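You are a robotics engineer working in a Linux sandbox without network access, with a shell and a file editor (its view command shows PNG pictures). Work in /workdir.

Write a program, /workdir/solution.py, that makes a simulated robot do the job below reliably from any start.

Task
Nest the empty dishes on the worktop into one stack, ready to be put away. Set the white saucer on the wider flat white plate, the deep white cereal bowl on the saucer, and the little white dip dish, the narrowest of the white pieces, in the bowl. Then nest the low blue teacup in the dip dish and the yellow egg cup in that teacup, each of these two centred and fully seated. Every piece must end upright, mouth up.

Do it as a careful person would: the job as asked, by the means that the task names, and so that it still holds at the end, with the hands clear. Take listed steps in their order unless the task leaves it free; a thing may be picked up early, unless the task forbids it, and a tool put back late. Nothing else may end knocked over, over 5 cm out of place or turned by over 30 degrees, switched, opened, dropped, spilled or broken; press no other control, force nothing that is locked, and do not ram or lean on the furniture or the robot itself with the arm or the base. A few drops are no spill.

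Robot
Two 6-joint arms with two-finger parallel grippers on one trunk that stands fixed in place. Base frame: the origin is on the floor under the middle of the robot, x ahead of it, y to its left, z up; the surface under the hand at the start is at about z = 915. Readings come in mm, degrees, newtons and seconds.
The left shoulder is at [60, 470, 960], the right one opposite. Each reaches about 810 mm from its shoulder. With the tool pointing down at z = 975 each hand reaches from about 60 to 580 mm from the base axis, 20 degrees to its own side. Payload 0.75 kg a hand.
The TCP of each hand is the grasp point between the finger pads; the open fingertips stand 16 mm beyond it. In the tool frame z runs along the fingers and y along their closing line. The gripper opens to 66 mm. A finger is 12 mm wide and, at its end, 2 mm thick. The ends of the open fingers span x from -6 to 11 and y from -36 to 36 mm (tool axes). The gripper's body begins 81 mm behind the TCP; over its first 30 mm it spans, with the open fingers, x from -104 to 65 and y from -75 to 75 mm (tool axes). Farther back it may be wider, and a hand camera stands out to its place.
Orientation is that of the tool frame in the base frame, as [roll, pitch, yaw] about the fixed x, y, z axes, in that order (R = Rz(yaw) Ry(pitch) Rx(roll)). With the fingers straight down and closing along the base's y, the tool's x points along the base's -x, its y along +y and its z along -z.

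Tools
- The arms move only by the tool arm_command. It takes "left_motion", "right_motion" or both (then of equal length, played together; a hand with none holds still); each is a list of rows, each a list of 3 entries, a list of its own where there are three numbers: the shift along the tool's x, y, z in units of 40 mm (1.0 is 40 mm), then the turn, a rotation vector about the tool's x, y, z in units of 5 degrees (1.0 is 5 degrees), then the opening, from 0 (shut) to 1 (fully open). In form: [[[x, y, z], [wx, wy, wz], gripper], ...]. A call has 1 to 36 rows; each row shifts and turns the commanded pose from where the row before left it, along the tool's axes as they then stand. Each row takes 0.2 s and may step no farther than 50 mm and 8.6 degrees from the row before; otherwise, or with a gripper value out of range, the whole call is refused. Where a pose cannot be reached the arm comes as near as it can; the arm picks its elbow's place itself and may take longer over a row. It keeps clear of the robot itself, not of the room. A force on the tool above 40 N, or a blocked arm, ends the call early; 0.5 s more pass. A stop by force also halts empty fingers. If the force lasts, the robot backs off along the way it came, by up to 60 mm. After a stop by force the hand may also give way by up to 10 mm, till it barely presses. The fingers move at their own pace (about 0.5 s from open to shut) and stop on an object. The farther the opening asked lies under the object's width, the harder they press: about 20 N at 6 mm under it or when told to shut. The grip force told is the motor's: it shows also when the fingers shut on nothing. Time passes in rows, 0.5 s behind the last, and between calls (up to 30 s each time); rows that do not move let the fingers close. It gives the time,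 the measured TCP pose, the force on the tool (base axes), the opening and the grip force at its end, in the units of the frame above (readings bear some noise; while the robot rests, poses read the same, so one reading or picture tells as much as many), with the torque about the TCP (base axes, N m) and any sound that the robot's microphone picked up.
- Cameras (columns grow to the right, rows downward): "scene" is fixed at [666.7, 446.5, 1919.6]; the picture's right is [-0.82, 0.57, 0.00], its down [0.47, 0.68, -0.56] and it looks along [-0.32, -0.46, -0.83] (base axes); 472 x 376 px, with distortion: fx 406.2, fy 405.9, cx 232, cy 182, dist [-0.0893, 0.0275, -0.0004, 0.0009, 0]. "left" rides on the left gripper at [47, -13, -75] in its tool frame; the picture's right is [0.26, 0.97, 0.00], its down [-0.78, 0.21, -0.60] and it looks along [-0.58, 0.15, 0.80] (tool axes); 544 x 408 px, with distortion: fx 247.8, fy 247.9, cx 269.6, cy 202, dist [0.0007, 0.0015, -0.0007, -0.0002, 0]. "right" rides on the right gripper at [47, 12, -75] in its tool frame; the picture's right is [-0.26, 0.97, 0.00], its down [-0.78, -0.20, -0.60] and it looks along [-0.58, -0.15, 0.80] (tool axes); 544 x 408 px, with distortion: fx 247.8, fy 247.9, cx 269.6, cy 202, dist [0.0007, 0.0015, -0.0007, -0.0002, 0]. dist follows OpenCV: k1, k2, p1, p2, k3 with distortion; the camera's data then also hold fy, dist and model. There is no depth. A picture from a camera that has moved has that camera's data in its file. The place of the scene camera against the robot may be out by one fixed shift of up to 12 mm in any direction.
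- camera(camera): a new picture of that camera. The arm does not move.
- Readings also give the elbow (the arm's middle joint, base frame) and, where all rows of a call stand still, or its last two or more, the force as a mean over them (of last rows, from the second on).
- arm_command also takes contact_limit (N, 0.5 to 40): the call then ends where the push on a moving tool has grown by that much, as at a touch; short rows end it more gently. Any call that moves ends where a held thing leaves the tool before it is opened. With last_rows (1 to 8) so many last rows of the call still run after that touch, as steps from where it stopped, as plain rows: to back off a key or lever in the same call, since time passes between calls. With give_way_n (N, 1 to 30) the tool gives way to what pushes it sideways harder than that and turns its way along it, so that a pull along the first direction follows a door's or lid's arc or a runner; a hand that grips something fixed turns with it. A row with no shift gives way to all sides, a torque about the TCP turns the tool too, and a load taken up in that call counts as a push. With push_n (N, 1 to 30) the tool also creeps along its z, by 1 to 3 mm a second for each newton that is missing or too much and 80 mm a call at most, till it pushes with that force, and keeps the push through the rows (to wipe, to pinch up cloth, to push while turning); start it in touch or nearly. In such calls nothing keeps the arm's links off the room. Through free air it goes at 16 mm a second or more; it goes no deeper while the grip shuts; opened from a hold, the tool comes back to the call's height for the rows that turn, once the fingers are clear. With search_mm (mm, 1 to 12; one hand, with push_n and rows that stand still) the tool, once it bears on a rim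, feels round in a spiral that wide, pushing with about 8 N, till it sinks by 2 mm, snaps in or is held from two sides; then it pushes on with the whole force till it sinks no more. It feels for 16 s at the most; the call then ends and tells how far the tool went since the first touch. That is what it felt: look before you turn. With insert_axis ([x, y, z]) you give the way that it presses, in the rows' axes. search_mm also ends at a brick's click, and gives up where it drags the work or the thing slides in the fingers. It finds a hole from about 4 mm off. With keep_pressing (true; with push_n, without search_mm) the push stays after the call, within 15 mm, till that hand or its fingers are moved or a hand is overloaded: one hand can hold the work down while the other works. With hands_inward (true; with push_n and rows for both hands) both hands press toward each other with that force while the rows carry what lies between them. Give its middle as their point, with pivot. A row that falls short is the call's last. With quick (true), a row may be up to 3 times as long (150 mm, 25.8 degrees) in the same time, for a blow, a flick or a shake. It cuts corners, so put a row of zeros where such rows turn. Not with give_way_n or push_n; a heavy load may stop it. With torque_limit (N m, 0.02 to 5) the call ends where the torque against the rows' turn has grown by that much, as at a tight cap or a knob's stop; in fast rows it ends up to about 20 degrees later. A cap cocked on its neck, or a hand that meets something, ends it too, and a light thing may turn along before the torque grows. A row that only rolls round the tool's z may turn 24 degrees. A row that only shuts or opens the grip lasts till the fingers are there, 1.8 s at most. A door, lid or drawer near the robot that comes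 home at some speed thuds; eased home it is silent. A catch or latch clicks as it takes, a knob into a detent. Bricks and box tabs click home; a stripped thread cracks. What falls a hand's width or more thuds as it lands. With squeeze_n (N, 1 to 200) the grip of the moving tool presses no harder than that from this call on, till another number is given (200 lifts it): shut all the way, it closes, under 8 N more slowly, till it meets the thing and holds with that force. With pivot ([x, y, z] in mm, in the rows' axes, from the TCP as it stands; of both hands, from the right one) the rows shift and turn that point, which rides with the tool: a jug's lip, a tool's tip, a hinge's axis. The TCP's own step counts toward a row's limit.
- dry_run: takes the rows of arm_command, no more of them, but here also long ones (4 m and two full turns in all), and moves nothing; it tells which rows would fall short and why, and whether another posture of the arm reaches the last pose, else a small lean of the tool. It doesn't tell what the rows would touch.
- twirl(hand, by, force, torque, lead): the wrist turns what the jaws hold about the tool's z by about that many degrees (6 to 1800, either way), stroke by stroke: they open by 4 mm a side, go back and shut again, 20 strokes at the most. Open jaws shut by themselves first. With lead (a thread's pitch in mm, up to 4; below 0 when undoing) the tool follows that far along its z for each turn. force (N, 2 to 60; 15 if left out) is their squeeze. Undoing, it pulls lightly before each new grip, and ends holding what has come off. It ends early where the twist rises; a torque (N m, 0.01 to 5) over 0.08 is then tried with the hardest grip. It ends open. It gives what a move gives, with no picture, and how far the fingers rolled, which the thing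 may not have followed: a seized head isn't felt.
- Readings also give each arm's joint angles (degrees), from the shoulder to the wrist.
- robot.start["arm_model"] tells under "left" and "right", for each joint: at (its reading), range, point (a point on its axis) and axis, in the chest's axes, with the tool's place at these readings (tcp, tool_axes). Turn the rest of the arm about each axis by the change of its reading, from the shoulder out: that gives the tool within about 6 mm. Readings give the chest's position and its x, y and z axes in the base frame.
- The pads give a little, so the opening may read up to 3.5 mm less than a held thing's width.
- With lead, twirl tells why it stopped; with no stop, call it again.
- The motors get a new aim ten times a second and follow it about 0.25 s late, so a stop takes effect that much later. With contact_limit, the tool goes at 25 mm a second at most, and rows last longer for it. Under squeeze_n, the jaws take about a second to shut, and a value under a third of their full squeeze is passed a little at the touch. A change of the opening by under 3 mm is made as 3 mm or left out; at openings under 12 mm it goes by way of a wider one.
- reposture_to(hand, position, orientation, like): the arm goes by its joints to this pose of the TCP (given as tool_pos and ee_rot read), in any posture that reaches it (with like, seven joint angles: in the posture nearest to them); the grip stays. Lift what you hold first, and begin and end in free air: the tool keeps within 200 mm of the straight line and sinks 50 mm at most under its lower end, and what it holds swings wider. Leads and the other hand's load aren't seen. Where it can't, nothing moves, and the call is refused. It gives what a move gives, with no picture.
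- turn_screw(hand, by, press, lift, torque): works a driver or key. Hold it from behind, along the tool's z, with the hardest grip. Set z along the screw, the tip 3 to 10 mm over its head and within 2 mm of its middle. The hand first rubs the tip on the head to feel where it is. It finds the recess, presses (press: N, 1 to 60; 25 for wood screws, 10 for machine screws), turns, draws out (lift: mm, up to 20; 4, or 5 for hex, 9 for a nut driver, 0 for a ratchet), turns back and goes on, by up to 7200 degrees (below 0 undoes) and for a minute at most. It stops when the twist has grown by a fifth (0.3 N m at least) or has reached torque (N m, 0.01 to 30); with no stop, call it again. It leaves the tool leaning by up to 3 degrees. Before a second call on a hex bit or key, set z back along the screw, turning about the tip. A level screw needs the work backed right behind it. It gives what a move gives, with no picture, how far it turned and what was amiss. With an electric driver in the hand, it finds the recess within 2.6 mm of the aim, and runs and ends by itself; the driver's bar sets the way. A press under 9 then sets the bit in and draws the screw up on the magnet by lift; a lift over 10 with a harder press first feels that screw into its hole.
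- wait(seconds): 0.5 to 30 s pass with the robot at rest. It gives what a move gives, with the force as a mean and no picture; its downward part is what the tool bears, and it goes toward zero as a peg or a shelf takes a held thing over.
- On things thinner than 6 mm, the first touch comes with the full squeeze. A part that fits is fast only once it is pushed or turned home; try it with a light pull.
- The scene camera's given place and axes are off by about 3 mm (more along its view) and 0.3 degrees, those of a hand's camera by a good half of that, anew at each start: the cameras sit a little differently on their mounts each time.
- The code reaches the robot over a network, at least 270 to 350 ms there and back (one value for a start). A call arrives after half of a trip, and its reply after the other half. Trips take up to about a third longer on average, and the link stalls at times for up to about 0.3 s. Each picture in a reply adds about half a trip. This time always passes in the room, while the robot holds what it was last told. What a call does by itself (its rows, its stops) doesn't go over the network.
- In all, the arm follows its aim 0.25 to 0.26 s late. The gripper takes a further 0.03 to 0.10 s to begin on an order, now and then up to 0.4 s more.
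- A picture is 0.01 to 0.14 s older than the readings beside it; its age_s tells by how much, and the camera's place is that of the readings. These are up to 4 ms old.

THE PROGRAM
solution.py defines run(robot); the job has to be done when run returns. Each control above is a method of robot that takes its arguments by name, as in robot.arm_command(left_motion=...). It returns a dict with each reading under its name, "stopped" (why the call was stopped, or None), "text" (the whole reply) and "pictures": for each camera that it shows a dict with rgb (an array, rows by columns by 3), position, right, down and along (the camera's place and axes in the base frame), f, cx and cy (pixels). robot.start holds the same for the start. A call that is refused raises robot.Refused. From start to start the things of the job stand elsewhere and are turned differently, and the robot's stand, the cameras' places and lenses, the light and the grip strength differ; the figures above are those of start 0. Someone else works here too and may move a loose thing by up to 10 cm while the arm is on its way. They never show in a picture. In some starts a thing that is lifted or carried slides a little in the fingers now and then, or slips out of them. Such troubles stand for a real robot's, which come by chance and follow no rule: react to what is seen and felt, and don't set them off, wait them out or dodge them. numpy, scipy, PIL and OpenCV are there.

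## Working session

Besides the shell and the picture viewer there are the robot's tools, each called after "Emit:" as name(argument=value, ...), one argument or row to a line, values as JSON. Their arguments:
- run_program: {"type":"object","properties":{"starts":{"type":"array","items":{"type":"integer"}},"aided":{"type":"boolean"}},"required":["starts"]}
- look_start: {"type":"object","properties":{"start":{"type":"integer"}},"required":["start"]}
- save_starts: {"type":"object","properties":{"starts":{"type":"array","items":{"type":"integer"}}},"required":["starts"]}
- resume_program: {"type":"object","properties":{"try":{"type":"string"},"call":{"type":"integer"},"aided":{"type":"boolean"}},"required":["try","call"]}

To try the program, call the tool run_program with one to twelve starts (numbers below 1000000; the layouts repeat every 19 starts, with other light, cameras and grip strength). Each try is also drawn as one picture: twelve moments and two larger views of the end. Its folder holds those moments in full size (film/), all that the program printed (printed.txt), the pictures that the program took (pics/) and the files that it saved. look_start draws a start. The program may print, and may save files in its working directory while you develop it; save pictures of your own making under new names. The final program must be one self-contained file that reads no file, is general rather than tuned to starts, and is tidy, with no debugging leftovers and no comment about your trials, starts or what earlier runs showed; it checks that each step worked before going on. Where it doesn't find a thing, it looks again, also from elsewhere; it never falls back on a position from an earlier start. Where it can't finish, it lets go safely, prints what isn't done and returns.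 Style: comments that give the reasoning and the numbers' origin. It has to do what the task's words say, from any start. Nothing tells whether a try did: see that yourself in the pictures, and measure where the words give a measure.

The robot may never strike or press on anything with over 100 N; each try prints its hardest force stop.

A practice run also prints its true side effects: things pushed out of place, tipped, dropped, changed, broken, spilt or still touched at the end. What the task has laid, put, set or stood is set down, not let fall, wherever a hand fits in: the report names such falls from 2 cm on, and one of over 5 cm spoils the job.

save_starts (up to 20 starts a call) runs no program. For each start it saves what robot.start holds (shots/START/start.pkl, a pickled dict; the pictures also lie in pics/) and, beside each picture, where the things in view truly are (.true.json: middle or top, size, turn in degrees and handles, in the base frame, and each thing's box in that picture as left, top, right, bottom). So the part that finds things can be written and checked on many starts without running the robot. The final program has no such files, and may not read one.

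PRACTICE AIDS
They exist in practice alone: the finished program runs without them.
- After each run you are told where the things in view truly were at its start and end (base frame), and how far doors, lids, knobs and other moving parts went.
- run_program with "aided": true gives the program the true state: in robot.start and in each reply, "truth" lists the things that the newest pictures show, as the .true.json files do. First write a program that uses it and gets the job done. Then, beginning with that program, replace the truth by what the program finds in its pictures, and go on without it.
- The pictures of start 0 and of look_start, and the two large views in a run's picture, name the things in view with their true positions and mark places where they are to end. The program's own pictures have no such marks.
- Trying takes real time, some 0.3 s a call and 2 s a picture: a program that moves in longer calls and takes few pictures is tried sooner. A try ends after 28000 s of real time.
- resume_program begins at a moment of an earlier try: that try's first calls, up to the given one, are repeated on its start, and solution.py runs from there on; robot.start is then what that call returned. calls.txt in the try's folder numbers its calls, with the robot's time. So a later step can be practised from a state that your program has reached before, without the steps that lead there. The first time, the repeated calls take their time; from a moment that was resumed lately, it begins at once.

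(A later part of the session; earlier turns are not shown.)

Emit:
run_program(
  starts=[60,62,63,64,65,66,68,69,72,73,74,75],
  aided=true,
)

```text
start 60: the program ran to its end; ended at 587 s after 263 calls; force stops 0; side effects: none; picture: runs/017_start60/film.png
truly, at the start (base frame, mm): saucer middle [472.0, 218.0, 925.0], turned -97.0 degrees; side plate middle [470.0, 11.0, 925.0], turned -174.0 degrees; cereal bowl middle [401.0, -270.0, 949.0], turned 176.0 degrees; dip dish middle [598.0, -242.0, 930.0], turned 121.0 degrees; teacup middle [582.0, 373.0, 946.0], turned -176.0 degrees; egg cup middle [727.0, -163.0, 946.0], turned -116.0 degrees
truly, at the end (base frame, mm): saucer middle [473.0, 12.0, 931.0], turned -127.0 degrees; side plate middle [470.0, 12.0, 925.0], turned -173.0 degrees; cereal bowl middle [473.0, 12.0, 961.0], turned 178.0 degrees; dip dish middle [468.0, 12.0, 950.0], turned 159.0 degrees; teacup middle [461.0, 15.0, 976.0], turned 154.0 degrees; egg cup middle [472.0, 10.0, 983.0], turned -128.0 degrees
truly, parts that move: kettle lid turns from 0 (shut) to 82 (open) degrees: -0 at the start, -0 to -0 on the way, -0 at the end; kettle switch turns from 0 (shut) to 14 (open) degrees: 0 at the start, 0 to 0 on the way, 0 at the end; spray bottle trigger turns from 0 (shut) to 20 (open) degrees: -0 at the start, -0 to -0 on the way, -0 at the end
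All six dishes are nested.

start 62: the program ran to its end; ended at 669 s after 298 calls; force stops 0; side effects: none; picture: runs/017_start62/film.png
truly, at the start (base frame, mm): saucer middle [286.0, 313.0, 925.0], turned -177.0 degrees; side plate middle [304.0, 105.0, 925.0], turned -90.0 degrees; cereal bowl middle [363.0, -138.0, 949.0], turned -15.0 degrees; dip dish middle [564.0, -50.0, 930.0], turned -72.0 degrees; teacup middle [508.0, 207.0, 946.0], turned -31.0 degrees; egg cup middle [661.0, -106.0, 946.0], turned 19.0 degrees; blue dish cloth middle [566.0, -586.0, 919.0], its own corners [[584.0, -589.0, 917.0], [485.0, -655.0, 919.0], [631.0, -643.0, 916.0], [623.0, -498.0, 918.0]], 73% lying open
truly, at the end (base frame, mm): saucer middle [306.0, 105.0, 931.0], turned 152.0 degrees; side plate middle [304.0, 105.0, 925.0], turned -90.0 degrees; cereal bowl middle [311.0, 105.0, 961.0], turned -19.0 degrees; dip dish middle [315.0, 105.0, 950.0], turned -50.0 degrees; teacup middle [322.0, 102.0, 977.0], turned -18.0 degrees; egg cup middle [311.0, 106.0, 983.0], turned 14.0 degrees; blue dish cloth middle [566.0, -586.0, 919.0], its own corners [[584.0, -589.0, 917.0], [485.0, -655.0, 919.0], [631.0, -643.0, 916.0], [623.0, -498.0, 918.0]], 73% lying open
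truly, parts that move: kettle switch turns from 0 (shut) to 14 (open) degrees: 0 at the start, 0 to 0 on the way, 0 at the end; kettle lid turns from 0 (shut) to 82 (open) degrees: -0 at the start, -0 to -0 on the way, -0 at the end; spray bottle trigger turns from 0 (shut) to 20 (open) degrees: -0 at the start, -0 to -0 on the way, -0 at the end; top drawer slides from 0 (shut) to 575 (open) mm: 0 at the start, 0 to 0 on the way, 0 at the end; second drawer slides from 0 (shut) to 575 (open) mm: 0 at the start, 0 to 0 on the way, 0 at the end; left base cupboard door turns from 0 (shut) to 108 (open) degrees: 0 at the start, 0 to 0 on the way, 0 at the end
Setback: the saucer is not where it was
Setback: stopped in row 8 (right hand): the held thing left the tool; the commanded pose is now the measured one
All six dishes are nested.

start 63: the program ran to its end; ended at 610 s after 252 calls; force stops 0; side effects: egg cup tipped; picture: runs/017_start63/film.png
truly, at the start (base frame, mm): saucer middle [338.0, 231.0, 925.0], turned -4.0 degrees; side plate middle [407.0, -8.0, 925.0], turned 136.0 degrees; cereal bowl middle [377.0, -322.0, 949.0], turned 137.0 degrees; dip dish middle [541.0, -315.0, 930.0], turned 92.0 degrees; teacup middle [515.0, 276.0, 946.0], turned 0.0 degrees; egg cup middle [685.0, -81.0, 946.0], turned -153.0 degrees
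truly, at the end (base frame, mm): saucer middle [409.0, -7.0, 931.0], turned 27.0 degrees; side plate middle [407.0, -8.0, 925.0], turned 136.0 degrees; cereal bowl middle [409.0, -7.0, 961.0], turned 147.0 degrees; dip dish middle [407.0, -5.0, 950.0], turned 142.0 degrees; teacup middle [414.0, -9.0, 976.0], turned -37.0 degrees; egg cup middle [364.0, -660.0, 938.0], turned -145.0 degrees
truly, parts that move: kettle switch turns from 0 (shut) to 14 (open) degrees: 0 at the start, 0 to 0 on the way, 0 at the end; kettle lid turns from 0 (shut) to 82 (open) degrees: -0 at the start, -0 to -0 on the way, -0 at the end; spray bottle trigger turns from 0 (shut) to 20 (open) degrees: -0 at the start, -0 to -0 on the way, -0 at the end; left base cupboard door turns from 0 (shut) to 108 (open) degrees: 0 at the start, 0 to 0 on the way, 0 at the end
Setback: stopped in row 11 (right hand): the held thing left the tool; the commanded pose is now the measured one
Stopped: the egg cup is nowhere to be seen.
Not in the stack: egg cup

start 64: the program ran to its end; ended at 615 s after 262 calls; force stops 0; side effects: none; picture: runs/017_start64/film.png
truly, at the start (base frame, mm): saucer middle [489.0, 351.0, 925.0], turned 82.0 degrees; side plate middle [416.0, -102.0, 925.0], turned -92.0 degrees; cereal bowl middle [391.0, -316.0, 949.0], turned 74.0 degrees; dip dish middle [560.0, -372.0, 930.0], turned -13.0 degrees; teacup middle [566.0, 187.0, 946.0], turned -31.0 degrees; egg cup middle [687.0, -178.0, 946.0], turned -19.0 degrees
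truly, at the end (base frame, mm): saucer middle [416.0, -98.0, 931.0], turned 43.0 degrees; side plate middle [416.0, -101.0, 925.0], turned -92.0 degrees; cereal bowl middle [418.0, -100.0, 961.0], turned 79.0 degrees; dip dish middle [422.0, -102.0, 950.0], turned 11.0 degrees; teacup middle [428.0, -108.0, 977.0], turned -47.0 degrees; egg cup middle [419.0, -99.0, 983.0], turned -28.0 degrees
truly, parts that move: kettle lid turns from 0 (shut) to 82 (open) degrees: -0 at the start, -0 to -0 on the way, -0 at the end; kettle switch turns from 0 (shut) to 14 (open) degrees: 0 at the start, 0 to 0 on the way, 0 at the end; left base cupboard door turns from 0 (shut) to 108 (open) degrees: 0 at the start, 0 to 0 on the way, 0 at the end; spray bottle trigger turns from 0 (shut) to 20 (open) degrees: -0 at the start, -0 to -0 on the way, -0 at the end
All six dishes are nested.

start 65: the program ran to its end; ended at 543 s after 254 calls; force stops 0; side effects: none; picture: runs/017_start65/film.png
truly, at the start (base frame, mm): saucer middle [381.0, 340.0, 925.0], turned -98.0 degrees; side plate middle [480.0, -80.0, 925.0], turned -90.0 degrees; cereal bowl middle [373.0, -407.0, 949.0], turned -83.0 degrees; dip dish middle [624.0, -369.0, 930.0], turned 88.0 degrees; teacup middle [585.0, 110.0, 946.0], turned -84.0 degrees; egg cup middle [541.0, -224.0, 946.0], turned -1.0 degrees; dish brush middle [580.0, 580.0, 935.0], turned 88.0 degrees
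truly, at the end (base frame, mm): saucer middle [472.0, -60.0, 931.0], turned -106.0 degrees; side plate middle [471.0, -61.0, 925.0], turned -87.0 degrees; cereal bowl middle [473.0, -61.0, 961.0], turned -82.0 degrees; dip dish middle [472.0, -56.0, 950.0], turned 122.0 degrees; teacup middle [468.0, -64.0, 977.0], turned -121.0 degrees; egg cup middle [475.0, -53.0, 983.0], turned 13.0 degrees
truly, parts that move: kettle switch turns from 0 (shut) to 14 (open) degrees: 0 at the start, 0 to 0 on the way, 0 at the end; kettle lid turns from 0 (shut) to 82 (open) degrees: -0 at the start, -0 to -0 on the way, -0 at the end; spray bottle trigger turns from 0 (shut) to 20 (open) degrees: -0 at the start, -0 to -0 on the way, -0 at the end; top drawer slides from 0 (shut) to 575 (open) mm: 0 at the start, 0 to 0 on the way, 0 at the end; second drawer slides from 0 (shut) to 575 (open) mm: 0 at the start, 0 to 0 on the way, 0 at the end; left base cupboard door turns from 0 (shut) to 108 (open) degrees: 0 at the start, 0 to 0 on the way, 0 at the end
Setback: left hand out of reach, approached as far as the arm can
Setback: stopped in row 9 (right hand): the held thing left the tool; the commanded pose is now the measured one
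All six dishes are nested.

start 66: the program ran to its end; ended at 916 s after 338 calls; force stops 0; side effects: teacup tipped; picture: runs/017_start66/film.png
truly, at the start (base frame, mm): saucer middle [326.0, 157.0, 925.0], turned -6.0 degrees; side plate middle [480.0, -180.0, 925.0], turned -90.0 degrees; cereal bowl middle [400.0, -392.0, 949.0], turned 15.0 degrees; dip dish middle [604.0, -377.0, 930.0], turned -13.0 degrees; teacup middle [560.0, 16.0, 946.0], turned 142.0 degrees; egg cup middle [771.0, -242.0, 946.0], turned 21.0 degrees; dish brush middle [580.0, 480.0, 935.0], turned 88.0 degrees
truly, at the end (base frame, mm): saucer middle [475.0, -178.0, 931.0], turned -36.0 degrees; side plate middle [473.0, -182.0, 925.0], turned -90.0 degrees; cereal bowl middle [476.0, -177.0, 961.0], turned 21.0 degrees; dip dish middle [481.0, -181.0, 951.0], turned -16.0 degrees; teacup middle [351.0, -32.0, 944.0], turned 155.0 degrees; egg cup middle [771.0, -242.0, 946.0], turned 21.0 degrees; dish brush middle [580.0, 480.0, 935.0], turned 88.0 degrees
truly, parts that move: kettle lid turns from 0 (shut) to 82 (open) degrees: -0 at the start, -0 to -0 on the way, -0 at the end; kettle switch turns from 0 (shut) to 14 (open) degrees: 0 at the start, 0 to 0 on the way, 0 at the end; spray bottle trigger turns from 0 (shut) to 20 (open) degrees: -0 at the start, -0 to -0 on the way, -0 at the end; top drawer slides from 0 (shut) to 575 (open) mm: 0 at the start, 0 to 0 on the way, 0 at the end
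Setback: stopped in row 11 (right hand): the held thing left the tool; the commanded pose is now the measured one
The teacup does not sit well.
Setback: the teacup is not where it was
The teacup does not sit well.
Setback: the teacup is not where it was
The teacup does not sit well.
Setback: the teacup is not where it was
The teacup does not sit well.
Setback: the teacup is not where it was
The teacup does not sit well.
Setback: the teacup is not where it was
The teacup does not sit well.
Setback: the teacup is not where it was
The teacup does not sit well.
Setback: the teacup is not where it was
The teacup does not sit well.
Setback: the teacup is not where it was
The teacup does not sit well.
Setback: the teacup is not where it was
Stopped: too much has gone wrong.
Not in the stack: teacup, egg cup

start 68: the program ran to its end; ended at 733 s after 337 calls; force stops 0; side effects: none; picture: runs/017_start68/film.png
truly, at the start (base frame, mm): saucer middle [321.0, 223.0, 925.0], turned 4.0 degrees; side plate middle [420.0, -58.0, 925.0], turned -1.0 degrees; cereal bowl middle [324.0, -408.0, 949.0], turned -158.0 degrees; dip dish middle [576.0, -309.0, 930.0], turned 103.0 degrees; teacup middle [494.0, 276.0, 946.0], turned -158.0 degrees; egg cup middle [614.0, -157.0, 946.0], turned 26.0 degrees; dish brush middle [530.0, 630.0, 935.0], turned 88.0 degrees
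truly, at the end (base frame, mm): saucer middle [428.0, -62.0, 931.0], turned 0.0 degrees; side plate middle [422.0, -61.0, 925.0], turned -3.0 degrees; cereal bowl middle [432.0, -63.0, 961.0], turned -124.0 degrees; dip dish middle [431.0, -67.0, 950.0], turned 157.0 degrees; teacup middle [425.0, -61.0, 976.0], turned 130.0 degrees; egg cup middle [433.0, -71.0, 983.0], turned 41.0 degrees
truly, parts that move: kettle switch turns from 0 (shut) to 14 (open) degrees: 0 at the start, 0 to 0 on the way, 0 at the end; kettle lid turns from 0 (shut) to 82 (open) degrees: -0 at the start, -0 to -0 on the way, -0 at the end; spray bottle trigger turns from 0 (shut) to 20 (open) degrees: -0 at the start, -0 to -0 on the way, -0 at the end
Setback: the saucer is not where it was
Setback: stopped in row 7 (right hand): the held thing left the tool; the commanded pose is now the measured one
The egg cup does not sit well.
All six dishes are nested.
Pushed off centre on the way: teacup

start 69: the program ran to its end; ended at 601 s after 254 calls; force stops 0; side effects: none; picture: runs/017_start69/film.png
truly, at the start (base frame, mm): saucer middle [530.0, 224.0, 925.0], turned 39.0 degrees; side plate middle [530.0, -130.0, 925.0], turned -90.0 degrees; cereal bowl middle [401.0, -328.0, 949.0], turned 95.0 degrees; dip dish middle [654.0, -334.0, 930.0], turned -174.0 degrees; teacup middle [604.0, 45.0, 946.0], turned -16.0 degrees; egg cup middle [730.0, -209.0, 946.0], turned -62.0 degrees; dish brush middle [630.0, 530.0, 935.0], turned 88.0 degrees
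truly, at the end (base frame, mm): saucer middle [528.0, -129.0, 931.0], turned -10.0 degrees; side plate middle [529.0, -129.0, 925.0], turned -91.0 degrees; cereal bowl middle [527.0, -134.0, 961.0], turned 102.0 degrees; dip dish middle [526.0, -130.0, 950.0], turned -141.0 degrees; teacup middle [533.0, -128.0, 977.0], turned 10.0 degrees; egg cup middle [520.0, -130.0, 983.0], turned -53.0 degrees
truly, parts that move: kettle switch turns from 0 (shut) to 14 (open) degrees: 0 at the start, 0 to 0 on the way, 0 at the end; spray bottle trigger turns from 0 (shut) to 20 (open) degrees: -0 at the start, -0 to -0 on the way, -0 at the end; kettle lid turns from 0 (shut) to 82 (open) degrees: -0 at the start, -0 to -0 on the way, -0 at the end
All six dishes are nested.

start 72: the program ran to its end; ended at 718 s after 310 calls; force stops 0; side effects: none; picture: runs/017_start72/film.png
truly, at the start (base frame, mm): saucer middle [327.0, 396.0, 925.0], turned 73.0 degrees; side plate middle [365.0, 49.0, 925.0], turned -92.0 degrees; cereal bowl middle [358.0, -320.0, 949.0], turned -21.0 degrees; dip dish middle [556.0, -112.0, 930.0], turned -49.0 degrees; teacup middle [519.0, 296.0, 946.0], turned 62.0 degrees; egg cup middle [672.0, -54.0, 946.0], turned -119.0 degrees; blue dish cloth middle [566.0, -636.0, 919.0], its own corners [[584.0, -639.0, 917.0], [485.0, -705.0, 919.0], [631.0, -693.0, 916.0], [623.0, -548.0, 918.0]], 73% lying open; kettle switch middle [678.0, -344.0, 953.0], turned to 0.0 degrees (shut 0.0, open 14.0)
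truly, at the end (base frame, mm): saucer middle [369.0, 53.0, 931.0], turned 53.0 degrees; side plate middle [365.0, 49.0, 925.0], turned -92.0 degrees; cereal bowl middle [368.0, 53.0, 961.0], turned -10.0 degrees; dip dish middle [370.0, 56.0, 950.0], turned -16.0 degrees; teacup middle [375.0, 61.0, 976.0], turned 34.0 degrees; egg cup middle [366.0, 54.0, 983.0], turned -130.0 degrees; blue dish cloth middle [566.0, -636.0, 919.0], its own corners [[584.0, -639.0, 917.0], [485.0, -705.0, 919.0], [631.0, -693.0, 916.0], [623.0, -548.0, 918.0]], 73% lying open
truly, parts that move: kettle switch turns from 0 (shut) to 14 (open) degrees: 0 at the start, 0 to 0 on the way, 0 at the end; kettle lid turns from 0 (shut) to 82 (open) degrees: -0 at the start, -0 to -0 on the way, -0 at the end; light switch rocker turns from -7 (shut) to 7 (open) degrees: 7 at the start, 7 to 7 on the way, 7 at the end; top drawer slides from 0 (shut) to 575 (open) mm: 0 at the start, 0 to 0 on the way, 0 at the end; second drawer slides from 0 (shut) to 575 (open) mm: 0 at the start, 0 to 0 on the way, 0 at the end; left base cupboard door turns from 0 (shut) to 108 (open) degrees: 0 at the start, 0 to 0 on the way, 0 at the end; spray bottle trigger turns from 0 (shut) to 20 (open) degrees: -0 at the start, -0 to -0 on the way, -0 at the end
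Setback: the egg cup is not where it was
All six dishes are nested.

start 73: the program ran to its end; ended at 414 s after 190 calls; force stops 0; side effects: none; picture: runs/017_start73/film.png
truly, at the start (base frame, mm): saucer middle [396.0, 325.0, 925.0], turned 95.0 degrees; side plate middle [378.0, 28.0, 925.0], turned 94.0 degrees; cereal bowl middle [349.0, -231.0, 949.0], turned 70.0 degrees; dip dish middle [546.0, -284.0, 930.0], turned 152.0 degrees; teacup middle [589.0, 198.0, 946.0], turned 93.0 degrees; egg cup middle [720.0, -155.0, 946.0], turned -142.0 degrees
truly, at the end (base frame, mm): saucer middle [378.0, 35.0, 931.0], turned 54.0 degrees; side plate middle [378.0, 28.0, 925.0], turned 94.0 degrees; cereal bowl middle [377.0, 42.0, 961.0], turned 70.0 degrees; dip dish middle [377.0, 45.0, 950.0], turned -160.0 degrees; teacup middle [378.0, 54.0, 977.0], turned 104.0 degrees; egg cup middle [720.0, -155.0, 946.0], turned -142.0 degrees
truly, parts that move: kettle lid turns from 0 (shut) to 82 (open) degrees: -0 at the start, -0 to -0 on the way, -0 at the end; kettle switch turns from 0 (shut) to 14 (open) degrees: 0 at the start, 0 to 0 on the way, 0 at the end; spray bottle trigger turns from 0 (shut) to 20 (open) degrees: -0 at the start, -0 to -0 on the way, -0 at the end; top drawer slides from 0 (shut) to 575 (open) mm: 0 at the start, 0 to 0 on the way, 0 at the end; second drawer slides from 0 (shut) to 575 (open) mm: 0 at the start, 0 to 0 on the way, 0 at the end; left base cupboard door turns from 0 (shut) to 108 (open) degrees: 0 at the start, 0 to 0 on the way, 0 at the end
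Stopped: no arm can bring the egg cup to the stack.
Not in the stack: egg cup

start 74: the program ran to its end; ended at 629 s after 253 calls; force stops 0; side effects: none; picture: runs/017_start74/film.png
truly, at the start (base frame, mm): saucer middle [345.0, 342.0, 925.0], turned 4.0 degrees; side plate middle [463.0, 114.0, 925.0], turned -88.0 degrees; cereal bowl middle [368.0, -183.0, 949.0], turned -118.0 degrees; dip dish middle [549.0, -81.0, 930.0], turned 148.0 degrees; teacup middle [535.0, 297.0, 946.0], turned 106.0 degrees; egg cup middle [670.0, -63.0, 946.0], turned 165.0 degrees; blue dish cloth middle [616.0, -536.0, 919.0], its own corners [[634.0, -539.0, 917.0], [535.0, -605.0, 919.0], [681.0, -593.0, 916.0], [673.0, -448.0, 918.0]], 73% lying open
truly, at the end (base frame, mm): saucer middle [461.0, 107.0, 931.0], turned -27.0 degrees; side plate middle [462.0, 112.0, 925.0], turned -90.0 degrees; cereal bowl middle [462.0, 109.0, 961.0], turned -106.0 degrees; dip dish middle [461.0, 104.0, 950.0], turned 150.0 degrees; teacup middle [462.0, 113.0, 977.0], turned 90.0 degrees; egg cup middle [463.0, 100.0, 983.0], turned 155.0 degrees; blue dish cloth middle [616.0, -536.0, 919.0], its own corners [[634.0, -539.0, 917.0], [535.0, -605.0, 919.0], [681.0, -593.0, 916.0], [673.0, -448.0, 918.0]], 73% lying open
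truly, parts that move: kettle switch turns from 0 (shut) to 14 (open) degrees: 0 at the start, 0 to 0 on the way, 0 at the end; kettle lid turns from 0 (shut) to 82 (open) degrees: -0 at the start, -0 to -0 on the way, -0 at the end; spray bottle trigger turns from 0 (shut) to 20 (open) degrees: -0 at the start, -0 to -0 on the way, -0 at the end; left base cupboard door turns from 0 (shut) to 108 (open) degrees: 0 at the start, 0 to 0 on the way, 0 at the end
All six dishes are nested.

start 75: the program ran to its end; ended at 639 s after 260 calls; force stops 0; side effects: none; picture: runs/017_start75/film.png
truly, at the start (base frame, mm): saucer middle [287.0, 715.0, 925.0], turned 153.0 degrees; side plate middle [373.0, 362.0, 925.0], turned -107.0 degrees; cereal bowl middle [306.0, 68.0, 949.0], turned -52.0 degrees; dip dish middle [531.0, 85.0, 930.0], turned 100.0 degrees; teacup middle [521.0, 648.0, 946.0], turned 36.0 degrees; egg cup middle [634.0, 278.0, 946.0], turned 130.0 degrees; ice cube tray middle [540.0, -520.0, 931.0], turned -88.0 degrees; blue dish cloth middle [566.0, -286.0, 919.0], its own corners [[584.0, -289.0, 917.0], [485.0, -355.0, 919.0], [631.0, -343.0, 916.0], [623.0, -198.0, 918.0]], 73% lying open; teaspoon middle [655.0, -530.0, 922.0], turned -80.0 degrees
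truly, at the end (base frame, mm): saucer middle [377.0, 373.0, 931.0], turned 109.0 degrees; side plate middle [373.0, 362.0, 925.0], turned -107.0 degrees; cereal bowl middle [380.0, 379.0, 961.0], turned -54.0 degrees; dip dish middle [383.0, 383.0, 950.0], turned 136.0 degrees; teacup middle [391.0, 383.0, 976.0], turned 5.0 degrees; egg cup middle [378.0, 383.0, 983.0], turned 128.0 degrees; ice cube tray middle [540.0, -520.0, 931.0], turned -88.0 degrees; blue dish cloth middle [566.0, -286.0, 919.0], its own corners [[584.0, -289.0, 917.0], [485.0, -355.0, 919.0], [631.0, -343.0, 916.0], [623.0, -198.0, 918.0]], 73% lying open
truly, parts that move: kettle switch turns from 0 (shut) to 14 (open) degrees: 0 at the start, 0 to 0 on the way, 0 at the end; kettle lid turns from 0 (shut) to 82 (open) degrees: -0 at the start, -0 to -0 on the way, -0 at the end; spray bottle trigger turns from 0 (shut) to 20 (open) degrees: -0 at the start, -0 to -0 on the way, -0 at the end; light switch rocker turns from -7 (shut) to 7 (open) degrees: 7 at the start, 7 to 7 on the way, 7 at the end; top drawer slides from 0 (shut) to 575 (open) mm: 0 at the start, 0 to 0 on the way, 0 at the end; left base cupboard door turns from 0 (shut) to 108 (open) degrees: 0 at the start, 0 to 0 on the way, 0 at the end; second drawer slides from 0 (shut) to 575 (open) mm: 0 at the start, 0 to 0 on the way, 0 at the end
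Setback: the bowl is not where it was
All six dishes are nested.
```

```bash
cd /workdir; for s in 62 63 65 66 68; do echo "== $s"; grep -B7 -A7 "^## .*held thing" runs/017_start$s/trace.txt | grep -v "^## .*held\|STACK" | cut -c1-175; done; tail -qn1 runs/017_start*/trace.txt
```

```text
== 62
PLAN 76 bowl right pitch -24 side -1 bearings 290 290 cost 0.9 None handle 330
  78 pick bow 1.13/0.5 t0.0 est[ 368.8 -143.1] true[ 363. -138.  949.]t0
  80 pick bow 1.04/0.4 t0.0 est[ 364.8 -141.5] true[ 363. -138.  949.]t0
   91 shut w 9.1 [ 363. -134.  950.]t1
   93 lifted w 9.1 [ 364. -133.  979.]t0
   !! 95 stopped in row 8 (right hand): the held thing left the tool; the commanded pose is now the measured one 65.5 0.0
   96 seat w 0.0 pla[304. 105. 925.]t0 sau[306. 105. 931.]t0 bow[ 359. -111.  949.]t0
   99 open w 31.9 pla[304. 105. 925.]t0 sau[306. 105. 931.]t0 bow[ 359. -111.  949.]t0
   101 out pla[304. 105. 925.]t0 sau[306. 105. 931.]t0 bow[ 359. -111.  949.]t0
  103 exam bow 1.11/0.9 t0.0 est[ 364.  -116.7] true[ 359. -111.  949.]t0
PLAN 105 bowl right pitch -12 side -1 bearings 270 270 cost 0.9 None handle 330
  107 pick bow 1.16/0.6 t0.0 est[ 361.  -110.2] true[ 359. -111.  949.]t0
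== 63
PLAN 198 egg cup right pitch -36 side 1 bearings 140 140 cost 1.5 None handle 325
  200 pick egg 0.96/0.9 t0.0 est[ 421.3 -209.4] true[ 412. -215.  946.]t0
  202 pick egg 1.05/0.8 t0.0 est[ 420.  -212.3] true[ 412. -215.  946.]t0
   207 shut w 44.5 [ 412. -215.  946.]t0
   208 lifted w 44.5 [ 412. -216.  976.]t1
   !! 210 stopped in row 11 (right hand): the held thing left the tool; the commanded pose is now the measured one 66.0 0.0
   211 seat w 0.0 dip[407.  -5. 950.]t0 tea[403.6  -1.2 976. ]t3 egg[ 535. -458.  938.]t86
   214 open w 56.0 dip[407.  -5. 950.]t0 tea[403.6  -1.2 976. ]t3 egg[ 367. -658.  938.]t86
   215 out dip[407.  -5. 950.]t0 tea[403.6  -1.2 976. ]t3 egg[ 364. -660.  938.]t86
  217 exam egg 0.10/1.0 t0.0 est[ 392.5 -152.8] true[ 364. -660.  938.]t86
  217 exam egg 0.14/1.0 t0.0 est[ 304.1 -212.1] true[ 364. -660.  938.]t86
  222 exam egg 0.03/1.0 t0.0 est[447.  -99.2] true[ 364. -660.  938.]t86
  222 exam egg 0.12/0.9 t0.0 est[471.6 -27. ] true[ 364. -660.  938.]t86
== 65
  194 BOTH tea 0.93/0.5 1.13/0.3 1.07/0.7 0.43/0.0 1.07/0.6 t5.8 rel[-0.4 -2.1 23.7] err[-3.1 -6.2 -3.3] T4
PLAN 196 egg cup right pitch -36 side 1 bearings 120 130 cost 1.5 None handle 240
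  198 pick egg 0.99/1.0 t0.0 est[ 545.8 -230.9] true[ 541. -224.  946.]t0
  200 pick egg 1.09/1.0 t0.0 est[ 547.6 -234.9] true[ 541. -224.  946.]t0
   204 shut w 45.5 [ 542. -226.  946.]t1
   !! 205 stopped in row 9 (right hand): the held thing left the tool; the commanded pose is now the measured one 65.8 0.0
   206 seat w 0.0 dip[472. -56. 950.]t0 tea[474.7 -51.9 977. ]t4 egg[ 550. -222.  946.]t0
   209 open w 55.9 dip[472. -56. 950.]t0 tea[474.7 -51.9 977. ]t4 egg[ 550. -222.  946.]t0
   211 out dip[472. -56. 950.]t0 tea[474.7 -51.9 977. ]t4 egg[ 550. -222.  946.]t0
  213 exam egg 0.99/0.9 t0.0 est[ 565.4 -232. ] true[ 550. -222.  946.]t0
PLAN 215 egg cup right pitch -36 side -1 bearings 310 310 cost 1.5 None handle 240
  217 pick egg 0.99/1.0 t0.0 est[ 557.8 -230.1] true[ 550. -222.  946.]t0
== 66
  160 exam tea 0.85/1.0 t0.0 est[355.6 -21.5] true[354.9 -26.5 946. ]t0
PLAN 162 teacup right pitch -12 side -1 bearings 270 270 cost 0.8 None handle 130
  164 pick tea 0.94/1.0 t0.0 est[342.2 -21.8] true[354.9 -26.5 946. ]t0
  166 pick tea 1.07/0.9 t0.0 est[345.5 -21.8] true[354.9 -26.5 946. ]t0
   170 shut w 3.6 [354.2 -25.2 946. ]t0
   !! 171 stopped in row 11 (right hand): the held thing left the tool; the commanded pose is now the measured one 66.1 0.0
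   172 seat w 0.0 bow[ 476. -177.  961.]t0 dip[ 481. -181.  951.]t1 tea[362.8 -37.5 944. ]t58
   175 open w 24.1 bow[ 476. -177.  961.]t0 dip[ 481. -181.  951.]t1 tea[362.8 -37.5 944. ]t58
   176 out bow[ 476. -177.  961.]t0 dip[ 481. -181.  951.]t1 tea[362.8 -37.5 944. ]t58
  178 exam tea 0.26/1.0 t0.0 est[339.8 -25.8] true[362.8 -37.5 944. ]t58
  178 exam tea 0.26/1.0 t0.0 est[339.8 -25.8] true[362.8 -37.5 944. ]t58
  183 exam tea 0.36/0.9 t0.0 est[372.9 -17.7] true[362.8 -37.5 944. ]t58
  183 exam tea 0.36/0.9 t0.0 est[372.8 -17.7] true[362.8 -37.5 944. ]t58
== 68
  80 BOTH sau 0.77/0.8 1.05/1.0 t0.6 rel[ 5.3 -1.2  8.6] err[-0.7 -0.2  2.6] T0
PLAN 82 bowl right pitch 0 side -1 bearings 240 250 cost 0.4 None handle 200
  84 pick bow 1.17/0.6 t0.0 est[ 317.1 -414.5] true[ 324. -408.  949.]t0
  86 pick bow 1.02/0.5 t0.0 est[ 316.8 -415.8] true[ 324. -408.  949.]t0
   93 shut w 8.8 [ 316. -405.  951.]t3
   !! 94 stopped in row 7 (right hand): the held thing left the tool; the commanded pose is now the measured one 66.0 0.0
   95 seat w 0.0 pla[422. -61. 925.]t0 sau[428. -62. 931.]t0 bow[ 315. -407.  949.]t0
   98 open w 32.0 pla[422. -61. 925.]t0 sau[428. -62. 931.]t0 bow[ 315. -407.  949.]t0
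   99 out pla[422. -61. 925.]t0 sau[428. -62. 931.]t0 bow[ 315. -407.  949.]t0
  101 exam bow 1.21/1.0 t0.0 est[ 307.6 -415.4] true[ 315. -407.  949.]t0
PLAN 103 bowl right pitch -12 side -1 bearings 250 260 cost 0.4 None handle 200
  105 pick bow 1.16/0.6 t0.0 est[ 309.2 -417.7] true[ 315. -407.  949.]t0
calls 263 real 954 cpu 40
calls 298 real 1105 cpu 46
calls 252 real 1085 cpu 50
calls 262 real 1125 cpu 79
calls 254 real 871 cpu 39
calls 338 real 1884 cpu 120
calls 337 real 1251 cpu 50
calls 254 real 1058 cpu 46
calls 310 real 1166 cpu 62
calls 190 real 758 cpu 95
calls 253 real 1054 cpu 64
calls 260 real 1075 cpu 41
```

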